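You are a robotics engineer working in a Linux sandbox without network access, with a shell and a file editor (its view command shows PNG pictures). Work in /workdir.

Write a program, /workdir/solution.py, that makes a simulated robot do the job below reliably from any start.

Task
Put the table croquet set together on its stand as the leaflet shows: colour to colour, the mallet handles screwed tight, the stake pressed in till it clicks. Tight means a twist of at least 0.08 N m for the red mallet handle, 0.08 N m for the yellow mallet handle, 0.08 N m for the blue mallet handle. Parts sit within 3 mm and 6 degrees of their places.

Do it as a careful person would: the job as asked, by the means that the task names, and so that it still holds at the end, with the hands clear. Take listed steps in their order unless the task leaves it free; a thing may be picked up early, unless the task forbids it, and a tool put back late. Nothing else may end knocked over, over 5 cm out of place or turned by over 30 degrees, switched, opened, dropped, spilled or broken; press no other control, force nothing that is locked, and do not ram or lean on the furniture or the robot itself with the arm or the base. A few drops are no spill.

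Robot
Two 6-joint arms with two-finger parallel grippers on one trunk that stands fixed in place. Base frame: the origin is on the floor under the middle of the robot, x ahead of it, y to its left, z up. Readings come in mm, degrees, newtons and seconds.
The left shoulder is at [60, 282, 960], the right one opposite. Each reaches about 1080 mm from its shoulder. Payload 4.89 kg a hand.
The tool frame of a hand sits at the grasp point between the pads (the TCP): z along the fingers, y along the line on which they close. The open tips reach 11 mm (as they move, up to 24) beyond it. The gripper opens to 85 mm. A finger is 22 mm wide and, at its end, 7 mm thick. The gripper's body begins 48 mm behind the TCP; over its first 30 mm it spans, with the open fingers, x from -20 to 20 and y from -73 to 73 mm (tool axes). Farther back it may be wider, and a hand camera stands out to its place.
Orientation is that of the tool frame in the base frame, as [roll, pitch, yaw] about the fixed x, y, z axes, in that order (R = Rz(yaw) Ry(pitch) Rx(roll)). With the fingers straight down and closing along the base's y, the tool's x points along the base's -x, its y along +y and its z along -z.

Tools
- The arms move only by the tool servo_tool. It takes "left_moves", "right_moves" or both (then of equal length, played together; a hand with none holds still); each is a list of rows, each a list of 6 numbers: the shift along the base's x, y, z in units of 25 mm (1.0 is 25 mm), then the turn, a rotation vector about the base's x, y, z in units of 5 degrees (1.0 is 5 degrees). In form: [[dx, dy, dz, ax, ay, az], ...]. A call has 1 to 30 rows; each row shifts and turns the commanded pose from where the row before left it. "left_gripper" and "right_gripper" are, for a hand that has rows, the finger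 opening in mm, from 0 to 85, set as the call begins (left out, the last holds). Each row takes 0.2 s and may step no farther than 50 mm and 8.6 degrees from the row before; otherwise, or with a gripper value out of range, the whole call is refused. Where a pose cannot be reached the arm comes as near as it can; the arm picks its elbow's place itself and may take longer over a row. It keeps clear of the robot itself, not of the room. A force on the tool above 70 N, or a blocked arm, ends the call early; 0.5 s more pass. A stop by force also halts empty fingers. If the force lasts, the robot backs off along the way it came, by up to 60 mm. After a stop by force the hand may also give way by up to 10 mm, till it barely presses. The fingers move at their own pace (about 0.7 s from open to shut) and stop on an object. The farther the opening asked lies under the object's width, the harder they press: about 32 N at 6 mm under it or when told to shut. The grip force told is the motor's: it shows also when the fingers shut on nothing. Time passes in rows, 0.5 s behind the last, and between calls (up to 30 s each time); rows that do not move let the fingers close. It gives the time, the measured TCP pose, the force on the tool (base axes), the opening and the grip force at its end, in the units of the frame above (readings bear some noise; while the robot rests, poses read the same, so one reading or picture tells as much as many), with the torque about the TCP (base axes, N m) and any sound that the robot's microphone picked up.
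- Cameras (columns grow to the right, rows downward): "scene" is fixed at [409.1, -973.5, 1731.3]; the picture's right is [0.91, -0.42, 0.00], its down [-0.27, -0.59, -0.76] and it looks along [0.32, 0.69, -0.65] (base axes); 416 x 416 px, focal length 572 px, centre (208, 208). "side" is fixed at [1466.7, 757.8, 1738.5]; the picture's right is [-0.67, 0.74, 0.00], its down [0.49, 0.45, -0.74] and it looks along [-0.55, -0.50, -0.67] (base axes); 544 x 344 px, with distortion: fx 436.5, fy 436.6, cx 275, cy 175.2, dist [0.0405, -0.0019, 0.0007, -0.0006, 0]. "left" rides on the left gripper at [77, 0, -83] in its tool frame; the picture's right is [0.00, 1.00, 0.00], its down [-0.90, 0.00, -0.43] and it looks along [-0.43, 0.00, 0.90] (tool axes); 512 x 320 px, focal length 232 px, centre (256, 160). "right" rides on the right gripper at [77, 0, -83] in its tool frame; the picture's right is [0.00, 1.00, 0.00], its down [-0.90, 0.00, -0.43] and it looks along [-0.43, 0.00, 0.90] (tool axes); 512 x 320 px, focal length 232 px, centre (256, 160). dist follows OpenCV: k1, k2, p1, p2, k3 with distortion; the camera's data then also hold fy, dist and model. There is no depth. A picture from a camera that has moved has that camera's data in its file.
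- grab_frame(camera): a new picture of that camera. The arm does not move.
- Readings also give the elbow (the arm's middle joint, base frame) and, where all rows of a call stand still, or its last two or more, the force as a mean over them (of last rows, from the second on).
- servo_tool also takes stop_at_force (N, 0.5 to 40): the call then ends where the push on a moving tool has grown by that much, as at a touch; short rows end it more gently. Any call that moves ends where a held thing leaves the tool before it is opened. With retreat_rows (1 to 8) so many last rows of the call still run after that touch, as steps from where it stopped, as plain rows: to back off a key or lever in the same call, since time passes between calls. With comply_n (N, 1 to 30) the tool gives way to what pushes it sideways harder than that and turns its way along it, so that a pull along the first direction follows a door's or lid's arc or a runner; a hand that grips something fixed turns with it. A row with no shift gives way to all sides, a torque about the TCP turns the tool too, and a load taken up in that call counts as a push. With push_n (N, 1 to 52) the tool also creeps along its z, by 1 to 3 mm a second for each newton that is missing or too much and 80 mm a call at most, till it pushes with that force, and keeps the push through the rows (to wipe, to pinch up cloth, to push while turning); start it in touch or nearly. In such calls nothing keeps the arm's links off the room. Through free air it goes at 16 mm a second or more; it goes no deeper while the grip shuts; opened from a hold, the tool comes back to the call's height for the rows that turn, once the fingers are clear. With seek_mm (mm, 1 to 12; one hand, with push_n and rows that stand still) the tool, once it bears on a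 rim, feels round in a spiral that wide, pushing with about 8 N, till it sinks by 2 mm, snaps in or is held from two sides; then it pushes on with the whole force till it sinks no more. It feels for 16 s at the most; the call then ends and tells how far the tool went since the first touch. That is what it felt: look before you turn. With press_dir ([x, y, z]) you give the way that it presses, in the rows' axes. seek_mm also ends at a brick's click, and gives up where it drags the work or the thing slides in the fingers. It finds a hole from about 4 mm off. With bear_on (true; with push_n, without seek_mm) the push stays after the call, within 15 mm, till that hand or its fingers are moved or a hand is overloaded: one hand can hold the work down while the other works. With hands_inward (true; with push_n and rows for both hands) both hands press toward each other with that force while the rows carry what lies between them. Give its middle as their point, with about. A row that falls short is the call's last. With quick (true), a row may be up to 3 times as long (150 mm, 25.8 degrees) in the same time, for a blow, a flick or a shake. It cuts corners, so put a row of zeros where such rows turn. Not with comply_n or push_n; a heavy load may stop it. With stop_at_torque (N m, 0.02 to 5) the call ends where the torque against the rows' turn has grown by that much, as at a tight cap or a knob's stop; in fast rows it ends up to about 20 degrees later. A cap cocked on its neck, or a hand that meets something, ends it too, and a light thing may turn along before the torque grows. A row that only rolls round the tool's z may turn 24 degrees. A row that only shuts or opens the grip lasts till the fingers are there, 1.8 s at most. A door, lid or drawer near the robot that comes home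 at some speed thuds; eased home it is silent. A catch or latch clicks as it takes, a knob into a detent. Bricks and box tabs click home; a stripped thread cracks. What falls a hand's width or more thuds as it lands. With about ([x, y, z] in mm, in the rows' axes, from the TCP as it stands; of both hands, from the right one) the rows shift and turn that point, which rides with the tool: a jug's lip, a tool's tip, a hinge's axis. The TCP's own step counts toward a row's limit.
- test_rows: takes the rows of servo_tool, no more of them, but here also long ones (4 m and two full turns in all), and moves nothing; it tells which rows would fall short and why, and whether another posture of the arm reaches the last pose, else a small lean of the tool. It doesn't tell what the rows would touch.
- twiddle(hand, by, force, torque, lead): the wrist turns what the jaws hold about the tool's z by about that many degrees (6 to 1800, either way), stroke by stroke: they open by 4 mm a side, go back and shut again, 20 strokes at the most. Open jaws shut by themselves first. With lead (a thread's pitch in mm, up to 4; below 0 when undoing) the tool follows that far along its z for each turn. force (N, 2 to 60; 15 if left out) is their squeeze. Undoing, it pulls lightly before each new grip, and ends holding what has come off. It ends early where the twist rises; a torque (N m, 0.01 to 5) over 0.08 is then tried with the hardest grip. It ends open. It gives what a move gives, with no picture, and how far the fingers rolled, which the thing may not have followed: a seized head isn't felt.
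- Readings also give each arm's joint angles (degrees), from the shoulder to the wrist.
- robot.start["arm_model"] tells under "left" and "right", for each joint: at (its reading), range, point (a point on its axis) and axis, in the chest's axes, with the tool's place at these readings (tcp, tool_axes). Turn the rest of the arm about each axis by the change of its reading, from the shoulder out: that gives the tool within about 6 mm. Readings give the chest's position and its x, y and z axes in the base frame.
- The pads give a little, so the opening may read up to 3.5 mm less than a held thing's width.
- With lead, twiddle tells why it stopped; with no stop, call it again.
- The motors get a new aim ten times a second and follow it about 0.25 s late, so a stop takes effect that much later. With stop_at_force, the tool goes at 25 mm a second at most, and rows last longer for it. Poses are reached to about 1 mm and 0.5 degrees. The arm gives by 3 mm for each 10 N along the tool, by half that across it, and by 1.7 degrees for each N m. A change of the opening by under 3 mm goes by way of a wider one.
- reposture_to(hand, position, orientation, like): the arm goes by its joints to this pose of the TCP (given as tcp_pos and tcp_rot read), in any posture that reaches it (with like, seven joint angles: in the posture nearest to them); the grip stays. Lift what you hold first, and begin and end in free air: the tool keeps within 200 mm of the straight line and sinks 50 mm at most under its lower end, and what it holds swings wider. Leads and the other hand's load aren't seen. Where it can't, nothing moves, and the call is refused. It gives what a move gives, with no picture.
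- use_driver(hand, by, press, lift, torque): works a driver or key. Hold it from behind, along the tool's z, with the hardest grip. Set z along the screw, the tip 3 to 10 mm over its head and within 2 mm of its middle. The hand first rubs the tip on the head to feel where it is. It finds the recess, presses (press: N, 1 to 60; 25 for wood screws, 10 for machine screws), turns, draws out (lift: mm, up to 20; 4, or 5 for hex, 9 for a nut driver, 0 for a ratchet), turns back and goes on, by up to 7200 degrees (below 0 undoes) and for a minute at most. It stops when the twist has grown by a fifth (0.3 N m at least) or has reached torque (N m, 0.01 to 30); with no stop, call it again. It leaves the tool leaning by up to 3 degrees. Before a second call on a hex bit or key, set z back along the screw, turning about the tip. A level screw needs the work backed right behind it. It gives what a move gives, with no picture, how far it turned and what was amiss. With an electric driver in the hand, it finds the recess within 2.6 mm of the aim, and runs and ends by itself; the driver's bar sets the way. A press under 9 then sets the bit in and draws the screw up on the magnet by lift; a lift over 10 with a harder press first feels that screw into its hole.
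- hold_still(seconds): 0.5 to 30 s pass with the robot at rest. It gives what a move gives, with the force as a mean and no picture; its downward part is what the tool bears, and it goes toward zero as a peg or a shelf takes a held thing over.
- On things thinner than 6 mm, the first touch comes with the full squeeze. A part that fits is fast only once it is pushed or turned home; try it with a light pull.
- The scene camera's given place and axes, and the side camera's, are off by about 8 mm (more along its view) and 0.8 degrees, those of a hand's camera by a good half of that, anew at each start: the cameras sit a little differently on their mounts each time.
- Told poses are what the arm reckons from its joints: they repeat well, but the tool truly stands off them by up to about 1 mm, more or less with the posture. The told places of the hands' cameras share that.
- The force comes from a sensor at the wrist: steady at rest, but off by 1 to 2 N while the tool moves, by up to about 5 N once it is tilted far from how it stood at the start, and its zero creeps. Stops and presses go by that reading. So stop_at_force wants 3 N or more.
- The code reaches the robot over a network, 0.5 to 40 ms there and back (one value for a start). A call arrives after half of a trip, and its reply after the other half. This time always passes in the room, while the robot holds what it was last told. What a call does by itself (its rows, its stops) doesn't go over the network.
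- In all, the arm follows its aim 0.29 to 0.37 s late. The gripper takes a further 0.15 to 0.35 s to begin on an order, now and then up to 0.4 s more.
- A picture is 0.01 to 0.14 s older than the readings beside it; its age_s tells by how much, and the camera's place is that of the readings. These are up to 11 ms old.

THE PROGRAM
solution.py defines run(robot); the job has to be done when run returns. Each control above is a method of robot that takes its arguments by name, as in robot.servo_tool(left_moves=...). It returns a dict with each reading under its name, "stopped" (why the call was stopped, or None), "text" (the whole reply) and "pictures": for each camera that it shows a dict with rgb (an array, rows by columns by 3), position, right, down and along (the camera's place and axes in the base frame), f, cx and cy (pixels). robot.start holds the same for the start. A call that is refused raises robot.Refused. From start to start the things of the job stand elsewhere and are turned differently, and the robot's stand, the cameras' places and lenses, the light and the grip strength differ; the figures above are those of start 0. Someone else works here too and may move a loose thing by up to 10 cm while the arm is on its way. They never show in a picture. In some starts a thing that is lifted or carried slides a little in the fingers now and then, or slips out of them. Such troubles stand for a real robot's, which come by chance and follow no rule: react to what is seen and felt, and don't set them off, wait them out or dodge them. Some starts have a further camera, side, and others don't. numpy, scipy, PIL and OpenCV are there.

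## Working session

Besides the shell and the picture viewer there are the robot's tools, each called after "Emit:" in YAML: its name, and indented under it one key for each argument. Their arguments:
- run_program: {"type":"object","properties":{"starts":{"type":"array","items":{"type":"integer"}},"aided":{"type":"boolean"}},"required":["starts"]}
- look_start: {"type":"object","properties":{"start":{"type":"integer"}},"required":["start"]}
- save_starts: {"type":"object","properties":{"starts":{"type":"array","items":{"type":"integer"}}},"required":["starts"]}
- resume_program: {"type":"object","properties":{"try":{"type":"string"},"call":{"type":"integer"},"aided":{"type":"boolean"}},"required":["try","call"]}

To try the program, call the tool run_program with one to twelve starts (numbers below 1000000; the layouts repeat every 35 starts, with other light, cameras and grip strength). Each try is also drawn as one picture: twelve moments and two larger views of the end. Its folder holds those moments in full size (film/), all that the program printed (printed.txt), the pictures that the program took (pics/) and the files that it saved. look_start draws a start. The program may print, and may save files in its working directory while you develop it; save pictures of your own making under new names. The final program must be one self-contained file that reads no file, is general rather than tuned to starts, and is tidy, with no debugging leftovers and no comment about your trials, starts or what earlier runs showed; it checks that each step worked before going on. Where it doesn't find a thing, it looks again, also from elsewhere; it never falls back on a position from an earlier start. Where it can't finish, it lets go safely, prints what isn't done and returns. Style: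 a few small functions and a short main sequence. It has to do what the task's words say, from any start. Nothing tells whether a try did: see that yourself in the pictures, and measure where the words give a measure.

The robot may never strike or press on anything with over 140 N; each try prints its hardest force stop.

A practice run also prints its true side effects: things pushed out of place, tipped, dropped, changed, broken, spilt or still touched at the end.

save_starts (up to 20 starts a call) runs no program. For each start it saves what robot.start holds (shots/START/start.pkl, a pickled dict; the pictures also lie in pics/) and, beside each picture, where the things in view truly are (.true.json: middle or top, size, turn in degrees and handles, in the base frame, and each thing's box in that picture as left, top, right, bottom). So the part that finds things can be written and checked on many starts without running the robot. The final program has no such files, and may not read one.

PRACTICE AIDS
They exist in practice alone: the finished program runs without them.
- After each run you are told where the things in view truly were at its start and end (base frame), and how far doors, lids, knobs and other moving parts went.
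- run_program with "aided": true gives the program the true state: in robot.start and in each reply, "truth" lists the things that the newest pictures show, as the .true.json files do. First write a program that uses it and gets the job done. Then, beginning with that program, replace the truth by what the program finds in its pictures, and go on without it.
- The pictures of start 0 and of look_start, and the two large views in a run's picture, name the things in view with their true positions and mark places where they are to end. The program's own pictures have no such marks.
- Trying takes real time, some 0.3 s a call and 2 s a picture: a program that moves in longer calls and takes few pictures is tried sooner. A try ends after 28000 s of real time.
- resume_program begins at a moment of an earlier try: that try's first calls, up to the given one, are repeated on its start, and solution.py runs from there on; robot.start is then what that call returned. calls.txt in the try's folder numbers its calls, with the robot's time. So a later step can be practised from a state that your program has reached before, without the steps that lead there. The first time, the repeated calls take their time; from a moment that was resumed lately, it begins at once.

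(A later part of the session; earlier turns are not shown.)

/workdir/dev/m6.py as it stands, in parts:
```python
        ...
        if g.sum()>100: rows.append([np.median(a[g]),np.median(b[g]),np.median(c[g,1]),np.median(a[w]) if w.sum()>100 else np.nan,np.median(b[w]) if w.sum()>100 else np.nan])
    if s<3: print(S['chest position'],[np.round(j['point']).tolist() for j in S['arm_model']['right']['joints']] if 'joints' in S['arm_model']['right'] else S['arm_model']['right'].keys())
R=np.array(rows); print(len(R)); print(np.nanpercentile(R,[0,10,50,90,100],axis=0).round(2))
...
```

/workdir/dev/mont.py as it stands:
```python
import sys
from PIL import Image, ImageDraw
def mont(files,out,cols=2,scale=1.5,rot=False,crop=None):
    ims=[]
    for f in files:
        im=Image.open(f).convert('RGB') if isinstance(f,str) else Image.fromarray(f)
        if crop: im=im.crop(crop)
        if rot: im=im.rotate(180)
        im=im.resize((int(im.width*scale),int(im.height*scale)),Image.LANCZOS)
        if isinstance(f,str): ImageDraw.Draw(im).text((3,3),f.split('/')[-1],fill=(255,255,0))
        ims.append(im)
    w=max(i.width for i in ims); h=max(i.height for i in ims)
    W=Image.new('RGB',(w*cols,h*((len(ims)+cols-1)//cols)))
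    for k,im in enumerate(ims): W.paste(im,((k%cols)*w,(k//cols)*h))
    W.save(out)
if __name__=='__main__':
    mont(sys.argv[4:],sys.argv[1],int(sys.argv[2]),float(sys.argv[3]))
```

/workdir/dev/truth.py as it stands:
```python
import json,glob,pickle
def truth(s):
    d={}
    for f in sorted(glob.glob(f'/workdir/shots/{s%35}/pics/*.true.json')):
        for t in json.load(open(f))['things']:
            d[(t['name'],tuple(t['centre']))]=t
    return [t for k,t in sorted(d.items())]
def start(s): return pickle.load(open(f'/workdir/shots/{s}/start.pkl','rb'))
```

```bash
mkdir -p /workdir/dev/src; cd /workdir/dev; cat > src/a_geometry.py <<'EOF'
"""Put the table croquet set together on its stand, in the order of the leaflet.

Lengths are in mm and angles in degrees. A pose is a 4 x 4 matrix in the base frame.
Things are found by fitting the outlines of their shapes to the hand cameras' pictures.
"""
import itertools
from dataclasses import dataclass

import cv2
import numpy as np
from numpy.linalg import inv, norm
from scipy.spatial.transform import Rotation

TABLE = 740.0
WORK_AREA = np.array([[570, -680], [1090, 680]])
COLOURS = ("red", "yellow", "blue")


class Trouble(Exception):
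    """A step did not work out."""


# ------------------------------------------------------------------ geometry

def shift(x=0.0, y=0.0, z=0.0):
    pose = np.eye(4)
    pose[:3, 3] = x, y, z
    return pose


def turn(x=0.0, y=0.0, z=0.0):
    pose = np.eye(4)
    pose[:3, :3] = cv2.Rodrigues(np.radians([x, y, z], dtype=float))[0]
    return pose


def carried(pose, points):
    """Points of a body's own frame, with the body at a pose (or at each of many)."""
    return points @ pose[..., :3, :3].swapaxes(-1, -2) + pose[..., None, :3, 3]


def step(start, end):
    """The shift and the rotation vector from one pose to another."""
    rotation = Rotation.from_matrix(end[:3, :3] @ start[:3, :3].T)
    return end[:3, 3] - start[:3, 3], rotation.as_rotvec(degrees=True)


def angle(a, b):
    """The angle between unit vectors."""
    return np.degrees(np.arccos(np.clip((a * b).sum(-1), -1, 1)))


def spins(count):
    return np.array([turn(z=360 * i / count) for i in range(count)])


def lathe(*profile):
    """Points on a body that is round about z, from pairs of radius and height."""
    return np.vstack([carried(spins(32), np.array([[r, 0, z]]))[:, 0] for r, z in profile])


def slab(a, b, corner, *heights):
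    """Points on a rectangle with round corners and half sides a and b, at some heights."""
    arc = np.radians([0, 30, 60, 90])
    return np.array([[i * (a - corner + corner * np.cos(t)), j * (b - corner + corner * np.sin(t)), z]
                     for i in (-1, 1) for j in (-1, 1) for t in arc for z in heights])


def beads(blocks):
    """Spheres (x, y, z, radius) that fill blocks given as middle and half sides."""
    spheres = []
    for block in blocks:
        radius = min(block[3:])
        lines = [c + np.linspace(radius - h, h - radius, 1 + int(np.ceil(2 * (h - radius) / max(radius, 6))))
                 for c, h in zip(block[:3], block[3:])]
        spheres += [(*point, radius) for point in itertools.product(*lines)]
    return np.array(spheres)


UP = np.array([0, 0, 1.0])
DOWN = turn(y=180)


# ------------------------------------------------------------------ the parts

@dataclass(eq=False)
class Part:
    name: str
    kind: str
    pieces: list        # convex shapes as (points, paint)
    probes: list        # (point, paint) for the coarse search, which starts from the first
    blocks: list        # middle and half sides, for keeping clear
    rests: list         # ways it may lie: (attitude, height of the first probe, yaws to try)
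    twins: np.ndarray   # turns that leave it the same
    grips: list         # (tool pose in its frame, width, cost)
    seat: np.ndarray = None     # its place in the stand's frame
    pose: np.ndarray = None     # where it was last seen
    done: bool = False

    @property
    def middle(self):
        return np.array(self.blocks[0][:3], float)


def grips(height, yaw, width, backs, cost=0):
    """Holds on a point of the z axis; a positive lean brings the camera on top."""
    return [(shift(z=height) @ turn(z=yaw) @ DOWN @ turn(y=lean) @ shift(z=-back), width, cost + 2 * i)
            for lean in range(-30, 91, 15) for i, back in enumerate(backs)]


def make_stand():
    base = np.vstack([slab(135, 77.5, 2, 1, 18.5), slab(133.5, 76, 1, 20)])
    pieces, probes = [(base, "wood")], [((0, 34, 27), "yellow")]
    blocks, holds = [(0, 0, 10, 135, 77.5, 10), (0, -58, 28, 131, 5, 8)], []
    for u, colour in zip((-88, 0, 88), COLOURS):
        pieces += [(slab(37.8, 17.8, 0.1, 20, 29.3) + (u, 50, 0), colour),
                   (lathe((12.7, 20), (12.7, 24)) + (u, -6, 0), colour)]
        probes += [((u + i, v, 27), colour) for i, v in ((-25, 34), (25, 34), (-25, 66), (25, 66), (-10, -6), (10, -6))]
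        probes += [((u + i, -30, 20), "wood") for i in (-30, 30)]
        blocks += [(u, 50, 24.7, 37.8, 17.8, 4.7)]
        holds += [(shift(u, 50) @ hold, width, cost + abs(u) / 20) for hold, width, cost in grips(24, 0, 35.6, (21, 26))]
    holds += [(shift(y=50) @ turn(z=180) @ shift(y=-50) @ hold, width, cost) for hold, width, cost in holds]
    return Part("stand", "stand", pieces, probes, blocks, [(np.eye(4), TABLE + 27, 90)], spins(1), holds)


def make_head(colour, u):
    body = carried(turn(y=90), np.vstack([slab(13, 13, 5, -30, 30), slab(11, 11, 4, -33, 33)]))
    probes = [((x, y, 3), colour) for x, y in ((0, 0), (0, -9), (0, 9), (-16, -7), (-16, 7), (16, -7), (16, 7), (-30, 0), (30, 0))]
    rests = [(np.eye(4), TABLE + 19, 24), (np.eye(4), TABLE + 36, 24), (turn(y=90), TABLE + 36, 12)]
    holds = grips(0, 0, 26, (20, 24)) + grips(0, 90, 66, (13, 17, 21), cost=12)
    return Part(f"{colour} mallet head", "head", [(body, colour), (lathe((5.3, 13)), "hole")], probes,
                [(0, 0, 0, 33, 13, 13)], rests, spins(2), holds, shift(u, 50, 33))


def make_ball(colour, u):
    body = lathe(*[(16.1 * np.cos(t), 16.1 * np.sin(t)) for t in np.radians(np.arange(-85, 86, 10))])
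    probes = [((0, 0, 0), colour)] + [(point, colour) for point in lathe((11, 0))[::4]]
    rests = [(np.eye(4), TABLE + 19, 1), (np.eye(4), TABLE + 38, 1)]
    twins = np.array([spin @ turn(y=lean) for spin in spins(12) for lean in (0, 15, 30, -15, -30)])
    return Part(f"{colour} ball", "ball", [(body, colour)], probes, [(0, 0, 0, 16, 16, 16)], rests, twins,
                [(DOWN @ shift(z=-back), 32, back - 13) for back in (13, 18)], shift(u, -6, 38))


def make_handle(colour, u):
    pieces = [(lathe((6.5, 142), (8, 145), (8, 199), (6, 202)), colour),
              (lathe((6, 18), (6, 140)), "pale"), (lathe((7.5, 12), (7.5, 15)), "pale")]
    probes = [((0, 0, z), colour) for z in (172, 147, 155, 163, 181, 189, 197)] + [((0, 0, z), "pale") for z in (130, 105, 80)]
    rests = [(np.eye(4), TABLE + 180, 1), (np.eye(4), TABLE + 212, 1), (turn(y=90), TABLE + 12, 72), (turn(y=90), TABLE + 35, 72)]
    return Part(f"{colour} mallet handle", "handle", pieces, probes, [(0, 0, 101, 8, 8, 101)], rests, spins(24),
                grips(178, 0, 16, (10, 18, 22, 26)), shift(u, 50, 43))


def make_hoop(number, u):
    leg = lathe((0.5, 0), (1.5, 1), (1.5, 60))
    bar = carried(shift(z=66.5) @ turn(y=90), lathe((1.5, -14), (1.5, 14)))
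    pieces = [(leg + (21, 0, 0), "white"), (leg - (21, 0, 0), "white"), (bar, "white")]
    probes = [((x, 0, 66.5), "white") for x in (0, -13, 13)] + [((x, 0, z), "white") for x in (-21, 21) for z in (56, 44, 32, 20)]
    rests = [(np.eye(4), TABLE + 74.5, 48), (turn(x=90), TABLE + 5, 48), (turn(x=90), TABLE + 25, 48)]
    return Part(f"hoop {number}", "hoop", pieces, probes, [(0, 0, 34, 22.5, 1.5, 34)], rests, spins(2),
                grips(54, 90, 45, (15, 21, 25, 28)), shift(u, -58, 20))


def make_stake():
    stripes = (("yellow", 79.5), ("blue", 66.5), ("red", 92.5))
    pieces = [(lathe((7, z - 4.5), (7, z + 4.5)), colour) for colour, z in stripes]
    pieces += [(lathe((7, 15), (7, 99), (3, 108)), "pale")]
    probes = [((0, 0, z), colour) for colour, z in stripes] + [((0, 0, 45), "pale")]
    rests = [(np.eye(4), TABLE + 88.5, 1), (np.eye(4), TABLE + 102, 1), (turn(y=90), TABLE + 11, 36), (turn(y=90), TABLE + 30, 36)]
    return Part("stake", "stake", pieces, probes, [(0, 0, 54, 7, 7, 54)], rests, spins(24),
                grips(86, 0, 14, (12, 19, 23, 27)), shift(0, -58, 22))


def make_parts():
    """The parts, in the order of the leaflet's steps."""
    parts = [make(colour, u) for make in (make_head, make_ball, make_handle) for colour, u in zip(COLOURS, (-88, 0, 88))]
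    return parts + [make_hoop(i + 1, u) for i, u in enumerate((-105, -47, 47, 105))] + [make_stake()]


def finger_blocks(opening):
    """Both fingers in the tool frame; their tips swing forward as they close."""
    tip = 24.3 - 57 * (1 - np.sqrt(1 - (opening / 114 - 0.105) ** 2))
    inner = opening / 2
    return [block for s in (-1, 1) for block in (
        (0, s * (inner + 3.6), tip - 19, 11, 3.6, 19),
        (0, s * (inner + 7), tip - 29, 11, 7, 14),
        (0, s * (inner + 16), tip - 55, 17, 16, 17))]


HAND_BLOCKS = [(0, 0, -70, 22, 62, 22), (0, 0, -150, 42, 42, 70), (52, 0, -108, 30, 14, 14), (82, 0, -93, 27, 27, 27)]

EOF
cat > src/b_vision.py <<'EOF'

# ------------------------------------------------------------------ seeing

def ramp(value, width):
    return np.clip(0.5 + value / width, 0, 1).astype(np.float32)


def sample(image, pixels):
    flat = pixels.reshape(-1, 2).astype(np.float32)
    rows = np.vstack([flat, np.zeros((-len(flat) % 512, 2), np.float32)]).reshape(-1, 512, 2)
    values = cv2.remap(image, rows, None, cv2.INTER_LINEAR, borderMode=cv2.BORDER_REPLICATE)
    return values.reshape(-1, *image.shape[2:])[:len(flat)].reshape(pixels.shape[:-1] + image.shape[2:])


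def table_grid(pitch):
    """Points on the table top, as rows along x and columns along y."""
    x, y = np.meshgrid(*[np.arange(low, high, pitch) for low, high in WORK_AREA.T], indexing="ij")
    return np.stack([x, y, np.full(x.shape, TABLE)], -1)


class View:
    """A picture of a hand camera, with a map for each paint."""

    def __init__(self, picture, tool, opening, mount, tint=None):
        self.rgb = cv2.GaussianBlur(picture["rgb"].astype(np.float32), (0, 0), 0.6)
        self.focal, self.centre = picture["f"], np.array([picture["cx"], picture["cy"]]) - 0.5
        told = shift(*picture["position"])
        told[:3, :3] = Rotation.from_matrix(np.array([picture["right"], picture["down"], picture["along"]]).T).as_matrix()
        self.camera, self.tool = told @ mount, tool
        self.open = np.zeros(self.rgb.shape[:2], np.float32)
        self.open[3:-3, 3:-3] = 1
        for block in finger_blocks(opening) + [(0, 0, -60, 20, 70, 12)]:
            self.hide(carried(tool, slab(*block[3:5], 0.1, -block[5], block[5]) + block[:3]))
        light = np.log(self.rgb + 4)
        hue = light[..., :2] - light[..., 1:]
        self.tint = self.table_tint(hue) if tint is None else tint
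        a, b = np.moveaxis(hue - self.tint, -1, 0)
        ridge = cv2.morphologyEx(light[..., 2], cv2.MORPH_TOPHAT, np.ones((11, 11), np.uint8))
        pit = cv2.morphologyEx(np.log(self.rgb.max(2) + 4), cv2.MORPH_BLACKHAT, np.ones((29, 29), np.uint8))
        self.paint = {
            "red": ramp(a - 0.5 * b - 0.5, 0.3),
            "yellow": ramp(b - 0.7 * a - 0.5, 0.3) * ramp(0.5 - a, 0.2),
            "blue": ramp(-0.25 - b - 0.5 * a, 0.3),
            "wood": ramp(a - 0.07, 0.15),
            "table": ramp(0.06 - a, 0.1) * ramp(b - 0.05, 0.1) * ramp(light[..., 1] - 3.9, 0.3),
            "pale": ramp(b - 0.3 - 0.3 * a, 0.15) * ramp(0.85 - b, 0.2) * ramp(a - 0.08, 0.1),
            "white": ramp(ridge - 0.15, 0.2) * ramp(0.25 - abs(b - 0.05), 0.15) * ramp(0.2 - abs(a), 0.15),
            "hole": ramp(pit - 0.3, 0.3)}

    def table_tint(self, hue):
        """The camera's colour cast, from the green table top."""
        pixels = self.project(table_grid(10).reshape(-1, 3))
        hues = sample(hue, pixels[sample(self.open, pixels) > 0.9])
        green = hues[abs(hues[:, 0] - np.percentile(hues[:, 0], 25)) < 0.05]
        return np.median(green, 0) - (-0.05, 0.18)

    def project(self, points, camera=None):
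        camera = self.camera if camera is None else camera
        local = (points - camera[:3, 3]) @ camera[:3, :3]
        return self.centre + self.focal * local[..., :2] / np.maximum(local[..., 2:], 5)

    def hide(self, points):
        """Leave out the part of the picture that a convex shape covers."""
        cv2.fillConvexPoly(self.open, cv2.convexHull(np.int32(self.project(points).round())), 0)

    def spots(self, paint, height):
        """Points at a height over the work area that show a paint."""
        rows, columns = np.nonzero(self.paint[paint] * self.open > 0.55)
        rays = np.c_[(np.c_[columns, rows] - self.centre) / self.focal, np.ones(len(rows))] @ self.camera[:3, :3].T
        rays = rays[rays[:, 2] < -0.1]
        points = self.camera[:3, 3] + rays * (height - self.camera[2, 3]) / rays[:, 2:]
        return points[((points[:, :2] > WORK_AREA[0]) & (points[:, :2] < WORK_AREA[1])).all(1)]

    def edges(self, part, pose, camera, reach):
        """Points of a part's outlines with their normals, and how far out the picture has an edge (or nan)."""
        found = []
        offsets = np.arange(-reach - 2, reach + 2.1, 0.5)
        for points, paint in part.pieces:
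            if paint == "hole" and pose[:3, 2] @ (camera[:3, 3] - pose[:3, 3]) < 40:
                continue
            points, normals = outline(points, self.project(carried(pose, points), camera))
            pixels = self.project(carried(pose, points), camera)
            seen = sample(self.open, pixels + 2 * normals) * sample(self.open, pixels) > 0.9
            if not seen.any():
                continue
            points, normals, pixels = points[seen], normals[seen], pixels[seen]
            across = pixels[:, None] + offsets[:, None] * normals[:, None]
            inside, colour = sample(self.paint[paint], across), sample(self.rgb, across)
            slope = norm(colour[:, 5:-3] - colour[:, 3:-5], axis=2)
            gate = np.maximum(inside[:, :-8], inside[:, 2:-6]) * (1 - 0.7 * inside[:, 8:])
            peak = (slope >= np.roll(slope, 1, 1)) & (slope > np.roll(slope, -1, 1)) & (slope > 5) & (gate > 0.25)
            peak[:, [0, -1]] = False
            merit = peak * gate * np.sqrt(slope) * np.exp(-0.5 * (offsets[4:-4] / reach) ** 2)
            best, each = merit.argmax(1).clip(1, slope.shape[1] - 2), np.arange(len(points))
            before, at, after = (slope[each, best + i] for i in (-1, 0, 1))
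            offset = offsets[4:-4][best] + 0.25 * (after - before) / np.maximum(2 * at - before - after, 1e-3)
            offset[merit.max(1) == 0] = np.nan
            found.append(np.c_[points, normals, (pixels * normals).sum(1) + offset, offset])
        return np.vstack(found) if found else np.zeros((0, 7))


def outline(points, pixels):
    """Evenly spread points on the outline of a convex shape, with its outward normals in the picture."""
    corners = cv2.convexHull(pixels.astype(np.float32), returnPoints=False).ravel()
    following = np.roll(corners, -1)
    sides = pixels[following] - pixels[corners]
    lengths = norm(sides, axis=1) + 1e-9
    starts = np.r_[0, np.cumsum(lengths)]
    along = np.linspace(0, starts[-1], int(np.clip(starts[-1] / 2.5, 8, 200)), endpoint=False)
    k = np.searchsorted(starts, along, "right") - 1
    share = ((along - starts[k]) / lengths[k])[:, None]
    return points[corners[k]] * (1 - share) + points[following[k]] * share, sides[k, ::-1] * (1, -1) / lengths[k, None]


def fit(views, part, pose, pivot, spread, reaches=(8, 4, 2, 2)):
    """Move a part about a pivot till its outlines lie on the pictures' edges.

    spread holds the likely shifts and turns in the pivot's axes; six more free the camera's mount too.
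    Gives the pose and the change of the mount."""
    spread = np.r_[spread, np.zeros(12 - len(spread))]
    free, local = np.eye(12)[spread > 0] * spread, inv(pivot) @ pose

    def unpack(x):
        x = x @ free
        return pivot @ shift(*x[:3]) @ turn(*x[3:6]) @ local, shift(*x[6:9]) @ turn(*x[9:])

    def misses(x):
        pose, mount = unpack(x)
        return np.concatenate([(view.project(carried(pose, e[:, :3]), view.camera @ mount) * e[:, 3:5]).sum(1) - e[:, 5]
                               for view, e in zip(views, edges)])

    x, unit = np.zeros(len(free)), np.eye(len(free))
    for reach in reaches:
        pose, mount = unpack(x)
        edges = [view.edges(part, pose, view.camera @ mount, reach) for view in views]
        edges = [e[np.isfinite(e[:, 6])] for e in edges]
        for _ in range(3):
            miss = misses(x)
            slopes = np.stack([(misses(x + 1e-3 * one) - miss) / 1e-3 for one in unit], 1)
            weighted = slopes.T / (1 + (miss / (0.25 * reach)) ** 2)
            x = x - np.linalg.solve(weighted @ slopes + unit, weighted @ miss + x)
    return unpack(x)


def painted(views, part, poses):
    """For each pose, the share of a part's probes that show their paint."""
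    total, count = np.zeros(len(poses)), np.zeros(len(poses))
    for view, (point, paint) in itertools.product(views, part.probes):
        pixels = view.project(carried(poses, np.array([point], float))[:, 0])
        seen = sample(view.open, pixels)
        total += seen * sample(cv2.dilate(view.paint[paint], np.ones((3, 3), np.uint8)), pixels)
        count += seen
    return total / np.maximum(count, 0.6 * len(part.probes))


def match(views, part, pose):
    """How well a part at a pose agrees with the pictures, from 0 to 1."""
    offsets = np.concatenate([view.edges(part, pose, view.camera, 2)[:, 6] for view in views])
    return np.nansum(np.exp(-0.5 * offsets ** 2)) / max(len(offsets), 12) * painted(views, part, pose[None])[0]


def refine(views, part, pose):
    """The pose of a free part, from a rough one."""
    pivot = shift(*carried(pose, np.array([part.probes[0][0]], float))[0])
    spread = {"stand": (8, 8, 0, 0, 0, 4), "ball": (8, 8, 5, 0, 0, 0)}.get(part.kind, (6, 6, 4, 4, 4, 8))
    return fit(views, part, pose, pivot, spread)[0]


def guesses(views, part, count):
    """Rough poses at which a part's probes show their paints, the best first and apart from each other."""
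    anchor, paint = part.probes[0]
    poses = []
    for attitude, height, yaws in part.rests:
        spots = np.vstack([view.spots(paint, height) for view in views])
        spots = spots[np.unique((spots[:, :2] / 3).round(), axis=0, return_index=True)[1]]
        spots = spots[::1 + len(spots) * yaws // 60000]
        turned = np.repeat((spins(yaws) @ attitude @ shift(*-np.array(anchor)))[None], len(spots), 0)
        turned[..., :3, 3] += spots[:, None]
        poses.append(turned.reshape(-1, 4, 4))
    poses = np.concatenate(poses)
    if not len(poses):
        return
    merit, middles = painted(views, part, poses), carried(poses, part.middle[None])[:, 0]
    for _ in range(count):
        best = merit.argmax()
        if merit[best] < 0.5:
            return
        yield poses[best]
        merit[norm(middles - middles[best], axis=1) < 14] = 0
EOF
cat > t_vis.py <<'EOF'
import sys,time,pickle
import numpy as np
np.set_printoptions(suppress=True,precision=2,linewidth=200)
exec(open('/workdir/dev/src/a_geometry.py').read()+open('/workdir/dev/src/b_vision.py').read())
from truth import truth,start
from mont import mont
def tool_of(S,h):
    T=shift(*S[h+'_tcp_pos']); T[:3,:3]=Rotation.from_euler('xyz',S[h+'_tcp_rot'],degrees=True).as_matrix(); return T
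def logview(p,mount=np.eye(4),tint=None):
    T=shift(*p['p']); T[:3,:3]=p['R']; return View(p,T,p['opening'],mount,tint)
def draw(v,items,scale=2):
    im=v.rgb*(0.55+0.45*v.open[...,None]); im[...,2]+=40*(1-v.open)
    im=cv2.resize(im.clip(0,255).astype(np.uint8),None,fx=scale,fy=scale,interpolation=cv2.INTER_CUBIC)
    for part,pose in items:
        for P,_ in part.pieces:
            h=cv2.convexHull(v.project(carried(pose,P)).astype(np.float32)); cv2.polylines(im,[np.int32(((h+.5)*scale-.5)*16)],True,(255,0,255),1,cv2.LINE_AA,4)
    return im
def paints(v):
    P=v.paint; im=np.zeros(v.rgb.shape)
    for k,c in dict(table=(0,70,0),wood=(60,30,0),pale=(200,140,100),red=(255,0,0),yellow=(255,255,0),blue=(0,60,255),white=(255,255,255)).items():
        m=P[k][...,None]; im=im*(1-m)+m*c
    return im.astype(np.uint8)
if __name__=='__main__':
    A=pickle.load(open('/workdir/runs/018_start76/log.pkl','rb'));B=pickle.load(open('/workdir/runs/016_start76/log.pkl','rb'));D=pickle.load(open('/workdir/runs/007_start6/log.pkl','rb'))
    S=start(1)
    V=[View(S['pictures']['right'],tool_of(S,'right'),85,np.eye(4)),logview(B[8]),logview(D[12]),logview(A[0])]
    print([v.tint for v in V])
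    mont([x for v in V for x in (draw(v,[],1),paints(v))],'/workdir/v/a.png',2,1.25)
EOF
python3 t_vis.py
```

```text
[array([0.01, 0.04]), array([-0.02, -0.03]), array([-0.03, -0.05]), array([-0.02, -0.03])]
```

View /workdir/v/a.png

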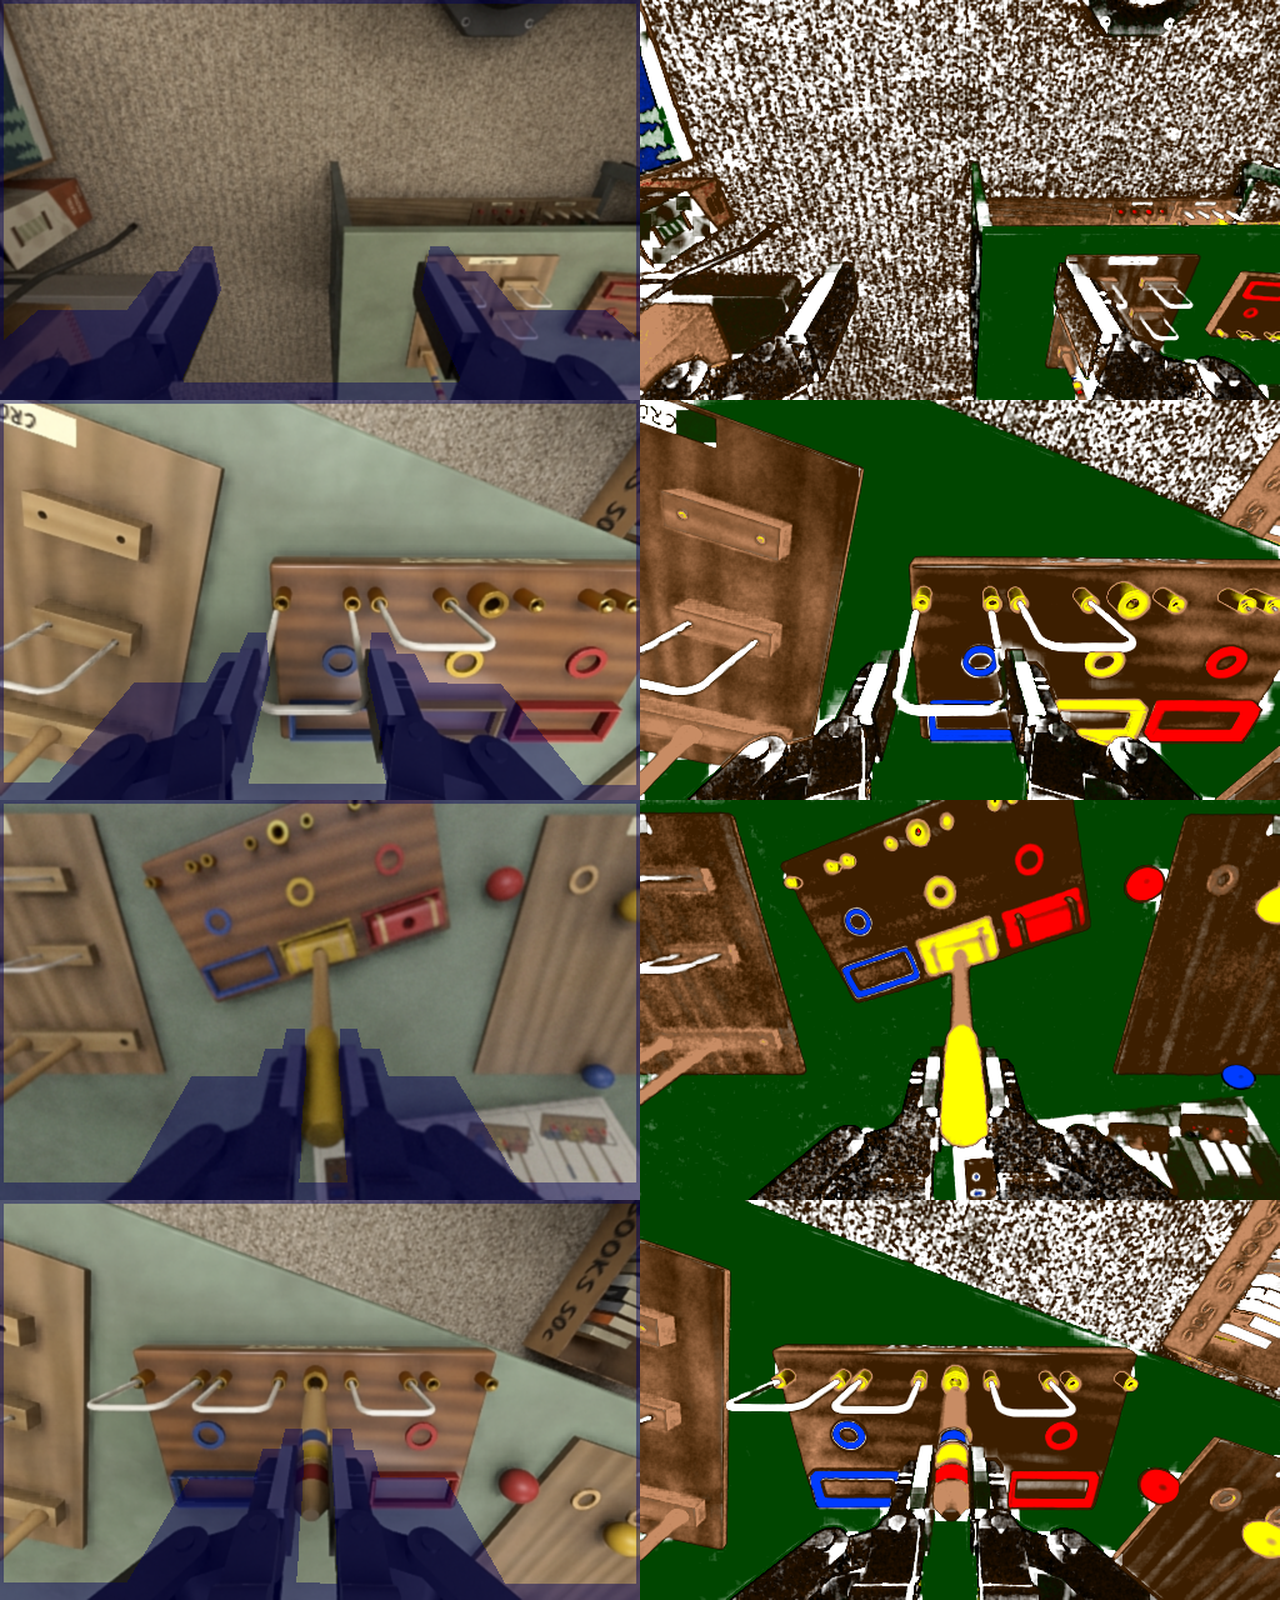

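```bash
cd /workdir/dev; python3 - <<'EOF'
import re
p='src/a_geometry.py'; s=open(p).read()
s=s.replace("(0, s * (inner + 16), tip - 55, 17, 16, 17))]","(0, s * (inner + 14), tip - 57, 14, 14, 14))]")
open(p,'w').write(s)
p='src/b_vision.py'; s=open(p).read()
s=s.replace("""        pit = cv2""","""        ridge -= 0.03 * cv2.medianBlur(np.uint8(100 * ridge.clip(0, 2)), 21)  # a speckled floor has no wires
        pit = cv2""")
s=s.replace("""ramp(ridge - 0.15, 0.2)""","""ramp(ridge - 0.08, 0.2)""")
open(p,'w').write(s)
EOF
cat > src/c_motion.py <<'EOF'


# ------------------------------------------------------------------ moving

class Arm:
    """One arm with its hand and camera. Both arms share the latest readings."""

    def __init__(self, robot, readings, side):
        self.robot, self.readings, self.side = robot, readings, side
        self.sign = 1 if side == "left" else -1
        self.base = np.array([60, 420 * self.sign, 960.0])
        self.home = shift(500, 440 * self.sign, 1090) @ DOWN
        self.mount, self.tint = np.eye(4), None
        self.load = None    # the part in the fingers and the tool's pose in its frame

    @property
    def pose(self):
        pose = shift(*self.readings[f"{self.side}_tcp_pos"])
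        pose[:3, :3] = Rotation.from_euler("xyz", self.readings[f"{self.side}_tcp_rot"], degrees=True).as_matrix()
        return pose

    @property
    def opening(self):
        return self.readings[f"{self.side}_opening"]

    def call(self, control, **arguments):
        try:
            reply = getattr(self.robot, control)(**arguments)
        except self.robot.Refused as refusal:
            raise Trouble(f"{control} was refused: {refusal}") from None
        self.readings.update(reply)
        return reply

    def view(self):
        picture = self.call("grab_frame", camera=self.side)["pictures"][self.side]
        view = View(picture, self.pose, self.opening, self.mount, self.tint)
        self.tint = view.tint
        return view

    def rows(self, rows, opening=None, **options):
        if opening is not None:
            options[f"{self.side}_gripper"] = float(np.clip(opening, 0, 85))
        return self.call("servo_tool", **{f"{self.side}_moves": [list(map(float, row)) for row in rows]}, **options)

    def grip(self, opening):
        self.rows([np.zeros(6)], opening)

    def follow(self, poses, opening=None, **options):
        """Pass through poses, a row for each. Gives the last reply."""
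        for first in range(0, len(poses), 29):
            way = [self.pose, *poses[first:first + 29]]
            steps = [step(a, b) for a, b in zip(way, way[1:])]
            reply = self.rows([np.r_[d / 25, w / 5] for d, w in steps] + [np.zeros(6)], opening, **options)
            opening = None
            if self.load and self.opening < self.load[0].width - 8:
                self.load = None
                raise Trouble("it slipped out of the fingers")
            if reply["stopped"]:
                break
        return reply

    def line(self, goal, pace=20, **options):
        """Go straight to a pose, by rows of at most pace mm."""
        start = self.pose
        d, w = step(start, goal)
        count = int(max(norm(d) / pace, norm(w) / 6)) + 1
        return self.follow([shift(*start[:3, 3] + d * s) @ turn(*w * s) @ shift(*-start[:3, 3]) @ start
                            for s in np.arange(1, count + 1) / count], **options)

    def settle(self, goal, within=0.6):
        """Go straight to a pose and take out what the arm is off by."""
        for _ in range(3):
            d, w = step(self.pose, goal)
            if norm(d) < within and norm(w) < 0.6:
                return
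            self.line(goal)

    def wrist(self, poses):
        """For tool poses: the arm's heading and the axis across it, the wrist's middle and the wrist link's way."""
        middle = poses[:, :3, 3] - 242 * poses[:, :3, 2]
        x, y = (middle - self.base)[:, :2].T
        heading = np.arctan2(y, x) + self.sign * np.arcsin(133 / np.maximum(np.hypot(x, y), 134))
        across = np.c_[-np.sin(heading), np.cos(heading), np.zeros(len(poses))]
        link = np.cross(poses[:, :3, 2], across)
        return heading, across, middle, link / (norm(link, axis=1, keepdims=True) + 1e-9)

    def strain(self, poses):
        """How near tool poses are to the arm's limits: 0 is easy, 1 or more cannot be done."""
        _, across, middle, link = self.wrist(poses)
        stretch = norm(middle - 100 * link + 133 * self.sign * across - self.base, axis=1)
        roll, sideways = angle(-poses[:, :3, 0], link), abs((poses[:, :3, 2] * across).sum(1))
        return np.max([(stretch - 770) / 40, (380 - stretch) / 60, (roll - 135) / 33, (sideways - 0.6) / 0.3], 0).clip(0)

    def links(self, poses):
        """Spheres along the wrist, the forearm and the upper arm, for each tool pose."""
        _, across, middle, link = self.wrist(poses)
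        inward = -133 * self.sign * across
        bend = middle - 100 * link
        way = bend - inward - self.base
        stretch = norm(way, axis=1, keepdims=True)
        along = np.minimum((425 ** 2 - 392 ** 2 + stretch ** 2) / (2 * stretch), 425)
        elbow = self.base + (along * way + np.sqrt(425 ** 2 - along ** 2) * np.cross(way, across)) / stretch
        chain = ((middle, bend, 52), (bend, bend - inward, 52), (bend - inward, elbow, 50), (elbow + inward, self.base + inward, 65))
        return np.stack([np.c_[a + (b - a) * s, np.full(len(a), r)] for a, b, r in chain for s in np.linspace(0, 1, 5)], 1)

    def unfold(self, pose):
        """A pose as position, lean and yaw, the yaw such that it changes smoothly within the wrist's range."""
        heading, _, _, link = self.wrist(pose[None])
        axis = np.cross(-UP, pose[:3, 2])
        lean = axis / (norm(axis) + 1e-9) * angle(-UP, pose[:3, 2])
        level = turn(*-lean) @ pose @ DOWN
        roll = np.arctan2(link[0] @ pose[:3, 1], -link[0] @ pose[:3, 0])
        near = np.degrees(heading[0] - roll)
        yaw = near + (np.degrees(np.arctan2(level[1, 0], level[0, 0])) - near + 180) % 360 - 180
        return np.r_[pose[:3, 3], lean[:2], yaw]


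def fold(points):
    """The poses for rows of position, lean and yaw."""
    zero = np.zeros((len(points), 1))
    rotation = Rotation.from_rotvec(np.c_[points[:, 3:5], zero], degrees=True) * Rotation.from_euler("z", points[:, 5:], degrees=True)
    poses = np.tile(np.eye(4), (len(points), 1, 1))
    poses[:, :3, :3], poses[:, :3, 3] = rotation.as_matrix(), points[:, :3]
    return poses @ DOWN


def extent(change):
    """How many path samples a change of position, lean and yaw takes."""
    return np.maximum(norm(change[..., :3], axis=-1) / 12, norm(change[..., 3:], axis=-1) / 3.5)


def between(*points):
    """Path samples along straight lines through some points, without the first."""
    return np.vstack([np.linspace(a, b, int(extent(b - a)) + 2)[1:] for a, b in zip(points, points[1:])])


class Bench:
    """The arms and what is known about the things on the table."""

    def __init__(self, robot):
        readings = dict(robot.start)
        self.left, self.right = self.arms = [Arm(robot, readings, side) for side in ("left", "right")]
        self.stand, self.parts = make_stand(), make_parts()
        self.room = None    # for each cell of the table, how far off the nearest thing or edge is
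        self.random = np.random.default_rng(0)

    def other(self, arm):
        return self.left if arm is self.right else self.right

    def clearance(self, arm, poses, opening, ignore=(), floor=TABLE):
        """For tool poses, how far the arm and its load stay from everything else."""
        spheres = beads(finger_blocks(opening) + HAND_BLOCKS)
        if arm.load:
            part, hold = arm.load
            load = beads(part.blocks)
            spheres = np.vstack([spheres, np.c_[carried(inv(hold), load[:, :3]), load[:, 3]]])
            ignore = [*ignore, part]
        links = arm.links(poses)
        points = np.concatenate([carried(poses, spheres[:, :3]), links[..., :3]], 1)
        radii = np.r_[spheres[:, 3], links[0, :, 3]]
        gaps = np.minimum(points[..., 2] - floor, LEAFLET_X + 0.3 * (points[..., 2] - TABLE) - points[..., 0])
        for thing in [self.stand, *self.parts]:
            if thing.pose is not None and thing not in ignore:
                local = carried(inv(thing.pose), points)
                for block in thing.blocks:
                    corner = min(*block[3:], {"stand": 1, "head": 4}.get(thing.kind, 16))
                    outside = (abs(local - block[:3]) - block[3:] + corner).clip(0)
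                    gaps = np.minimum(gaps, np.sqrt((outside ** 2).sum(-1)) - corner)
        return (gaps - radii).min(1)

    def apart(self, arm, poses):
        """For tool poses, how far the two arms stay from each other."""
        def spheres(arm, poses):
            hand = np.concatenate([carried(poses, np.array([[15, 0, -50.0], [20, 0, -130]])), np.full((len(poses), 2, 1), 90)], 2)
            return np.concatenate([hand, arm.links(poses)], 1)
        mine, its = spheres(arm, poses)[:, :, None], spheres(self.other(arm), self.other(arm).pose[None])
        return (norm(mine[..., :3] - its[..., :3], axis=-1) - mine[..., 3] - its[..., 3]).min((1, 2))

    def route(self, arm, goal, opening):
        """Path samples to a pose that keep clear of everything: straight, over the top or round about."""
        start, end = arm.unfold(arm.pose), arm.unfold(goal)
        ends = fold(np.array([start, end]))
        slack = self.clearance(arm, ends, opening, floor=TABLE + 25) - 1
        limit, spacing = max(1, arm.strain(ends).max() + 0.02), min(20, self.apart(arm, ends).min() - 5)

        def fine(points):
            poses = fold(points)
            need = np.min([slack[i] + 2 * extent(points - point) for i, point in enumerate((start, end))], 0).clip(max=14)
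            good = (arm.strain(poses) < limit) & (self.apart(arm, poses) > spacing)
            if good.any():
                good[good] = self.clearance(arm, poses[good], opening, floor=TABLE + 25) >= need[good]
            return good

        if fine(between(start, end)).all():
            return between(start, end)
        for scale in (0.4, 0.7, 1, 1.5):
            vias = np.repeat([[start, end]], 80, 0)
            vias[..., :3] += scale * self.random.normal((-30, 0, 90), (70, 70, 50), (80, 2, 3))
            vias[..., 3:] += self.random.random((80, 2, 1)) ** 2 * (vias[:, ::-1, 3:] - vias[..., 3:])
            vias = vias[fine(vias.reshape(-1, 6)).reshape(-1, 2).all(1)]
            for via in sorted(vias, key=lambda via: extent(np.diff([start, *via, end], axis=0)).sum())[:25]:
                path = between(start, *via, end)
                if fine(path[::4]).all() and fine(path).all():
                    return path
        raise Trouble("there is no clear way for the arm")

    def travel(self, arm, goal, opening=None):
        """Take a hand to a pose through free air, the other arm out of the way."""
        if norm(goal[:3, 3] - arm.home[:3, 3]) > 1 and self.apart(arm, fold(between(arm.unfold(arm.pose), arm.unfold(goal)))).min() < 100:
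            self.park(self.other(arm))
        if opening is not None and opening < arm.opening - 3:
            arm.grip(opening)
        path = self.route(arm, goal, max(arm.opening, opening or 0))
        reply = arm.follow(fold(path)[::-2][::-1], opening if opening and opening > arm.opening + 3 else None)
        if reply["stopped"] or norm(step(arm.pose, goal)[0]) > 10:
            raise Trouble(f"the {arm.side} arm did not get there ({reply['stopped']})")

    def park(self, arm):
        if norm(step(arm.pose, arm.home)[0]) > 10:
            self.travel(arm, arm.home)

    def viewpoint(self, arm, point, distance, yaw=0):
        """A clear pose from which the camera sees a point, near to a distance and to a yaw from the arm's heading."""
        heading = np.degrees(np.arctan2(*(point - arm.base)[1::-1]))
        options = np.array(list(itertools.product(range(-150, 151, 15), (0, 40, 80, 130), (0, 15, 30), (0, 50, 100))))
        poses = np.array([shift(*point) @ turn(z=heading) @ shift(-back) @ turn(y=-lean) @ turn(z=roll) @ DOWN
                          @ shift(0.33 * (distance + far) - 77, 0, 83 - 0.94 * (distance + far))
                          for roll, far, lean, back in options])
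        strain = arm.strain(poses)
        cost = abs(options - (yaw, 0, 0, 0)) @ (0.1, 0.04, 0.15, 0.05) + 3 * strain + 100 * (strain > 0.9)
        best = np.argsort(cost)[:120]
        clear = self.clearance(arm, poses[best], arm.opening, floor=TABLE + 25) > 18
        if cost[best[clear.argmax()]] > 100 or not clear.any():
            raise Trouble("there is no place to look from")
        return poses[best[clear.argmax()]]

    def look(self, arm, point, distance, yaw=0):
        self.travel(arm, self.viewpoint(arm, point, distance, yaw))
        return arm.view()

    def nearest_arm(self, point):
        return min(self.arms, key=lambda arm: norm(point - arm.base))
EOF
python3 - <<'EOF'
p='/workdir/dev/src/a_geometry.py'; s=open(p).read()
s=s.replace("COLOURS = (","LEAFLET_X = 1075.0\nCOLOURS = (")
s=s.replace("""    done: bool = False

""","""    done: bool = False
    width: float = 0.0          # between the fingers, when held

""")
open(p,'w').write(s)
EOF
cat > t_arm.py <<'EOF'
import sys,time,pickle
import numpy as np
np.set_printoptions(suppress=True,precision=2,linewidth=200)
exec(''.join(open('/workdir/dev/src/'+f).read() for f in('a_geometry.py','b_vision.py','c_motion.py')))
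from truth import start
class R: pass
for s in (0,5,9):
    r=R(); r.start=start(s); b=Bench(r)
    for a in b.arms:
        P=a.pose[None]; h,ac,m,l=a.wrist(P); u=a.unfold(a.pose)
        print(a.side,np.degrees(h),r.start[a.side+'_joint angles'],'elbow',a.links(P)[0,14],r.start[a.side+'_elbow'],u,abs(fold(u[None])[0]-a.pose).max().round(4))
a=b.right
for y in (-170,-100,100,170):
    T=shift(700,-420+133,900)@turn(y=-30)@turn(z=y)@DOWN; print(y,a.unfold(T),a.strain(T[None]))
t=time.time(); p=b.viewpoint(a,np.array([861,96,760.]),260,60); print(p,time.time()-t); t=time.time(); print(len(b.route(a,p,85)),time.time()-t, len(beads(finger_blocks(20)+HAND_BLOCKS)))
EOF
python3 t_arm.py
```

```text
left [0.05] [-0.2, 0.5, 0.0, 102.6, 103.0, 90.0, -0.1] elbow [  63.88  420.   1384.98   50.  ] [63.0, 412.9, 1384.8] [ 545.4  287.4 1054.1    0.     0.1    0. ] 0.0
right [12.67] [12.6, 2.9, 0.0, 88.9, 91.8, 90.0, 12.6] elbow [  81.05 -415.27 1384.45   50.  ] [79.1, -409.0, 1384.1] [ 531.7 -177.6 1130.5    0.    -0.     0. ] 0.0
left [5.15] [-5.3, -0.4, 0.0, 95.9, 95.5, 90.0, -5.4] elbow [  57.67  419.79 1384.99   50.  ] [58.1, 413.2, 1384.9] [ 557.8  331.3 1105.2    0.    -0.    -0.1] 0.0
right [-44.98] [-45.1, -17.7, 0.0, 116.7, 98.9, 90.0, -45.1] elbow [ -31.46 -328.61 1364.86   50.  ] [-26.8, -322.9, 1364.9] [ 407.2 -578.9 1061.8    0.     0.     0. ] 0.0
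left [21.52] [-21.7, 4.2, 0.0, 96.7, 100.9, 90.0, -21.7] elbow [  89.58  431.66 1383.81   50.  ] [91.9, 424.9, 1383.9] [ 589.5  485.8 1067.7   -0.     0.    -0.1] 0.0
right [18.11] [18.0, 10.1, 0.0, 93.1, 103.2, 89.9, 18.1] elbow [ 131.02 -396.77 1378.38   50.  ] [129.0, -389.9, 1378.0] [ 547.5 -120.2 1047.1    0.1   -0.    -0.1] 0.0
-170 [ 700. -287.  900.   -0.  -30. -170.] [1.06]
-100 [ 700. -287.  900.   -0.  -30. -100.] [0.]
100 [ 700. -287.  900.    0.  -30.  100.] [0.]
170 [ 700. -287.  900.    0.  -30.  170.] [1.06]
[[  0.06  -0.97   0.22 826.44]
 [ -0.99  -0.03   0.14  64.67]
 [ -0.13  -0.22  -0.97 914.76]
 [  0.     0.     0.     1.  ]] 0.08206439018249512
30 0.006154537200927734 89
```

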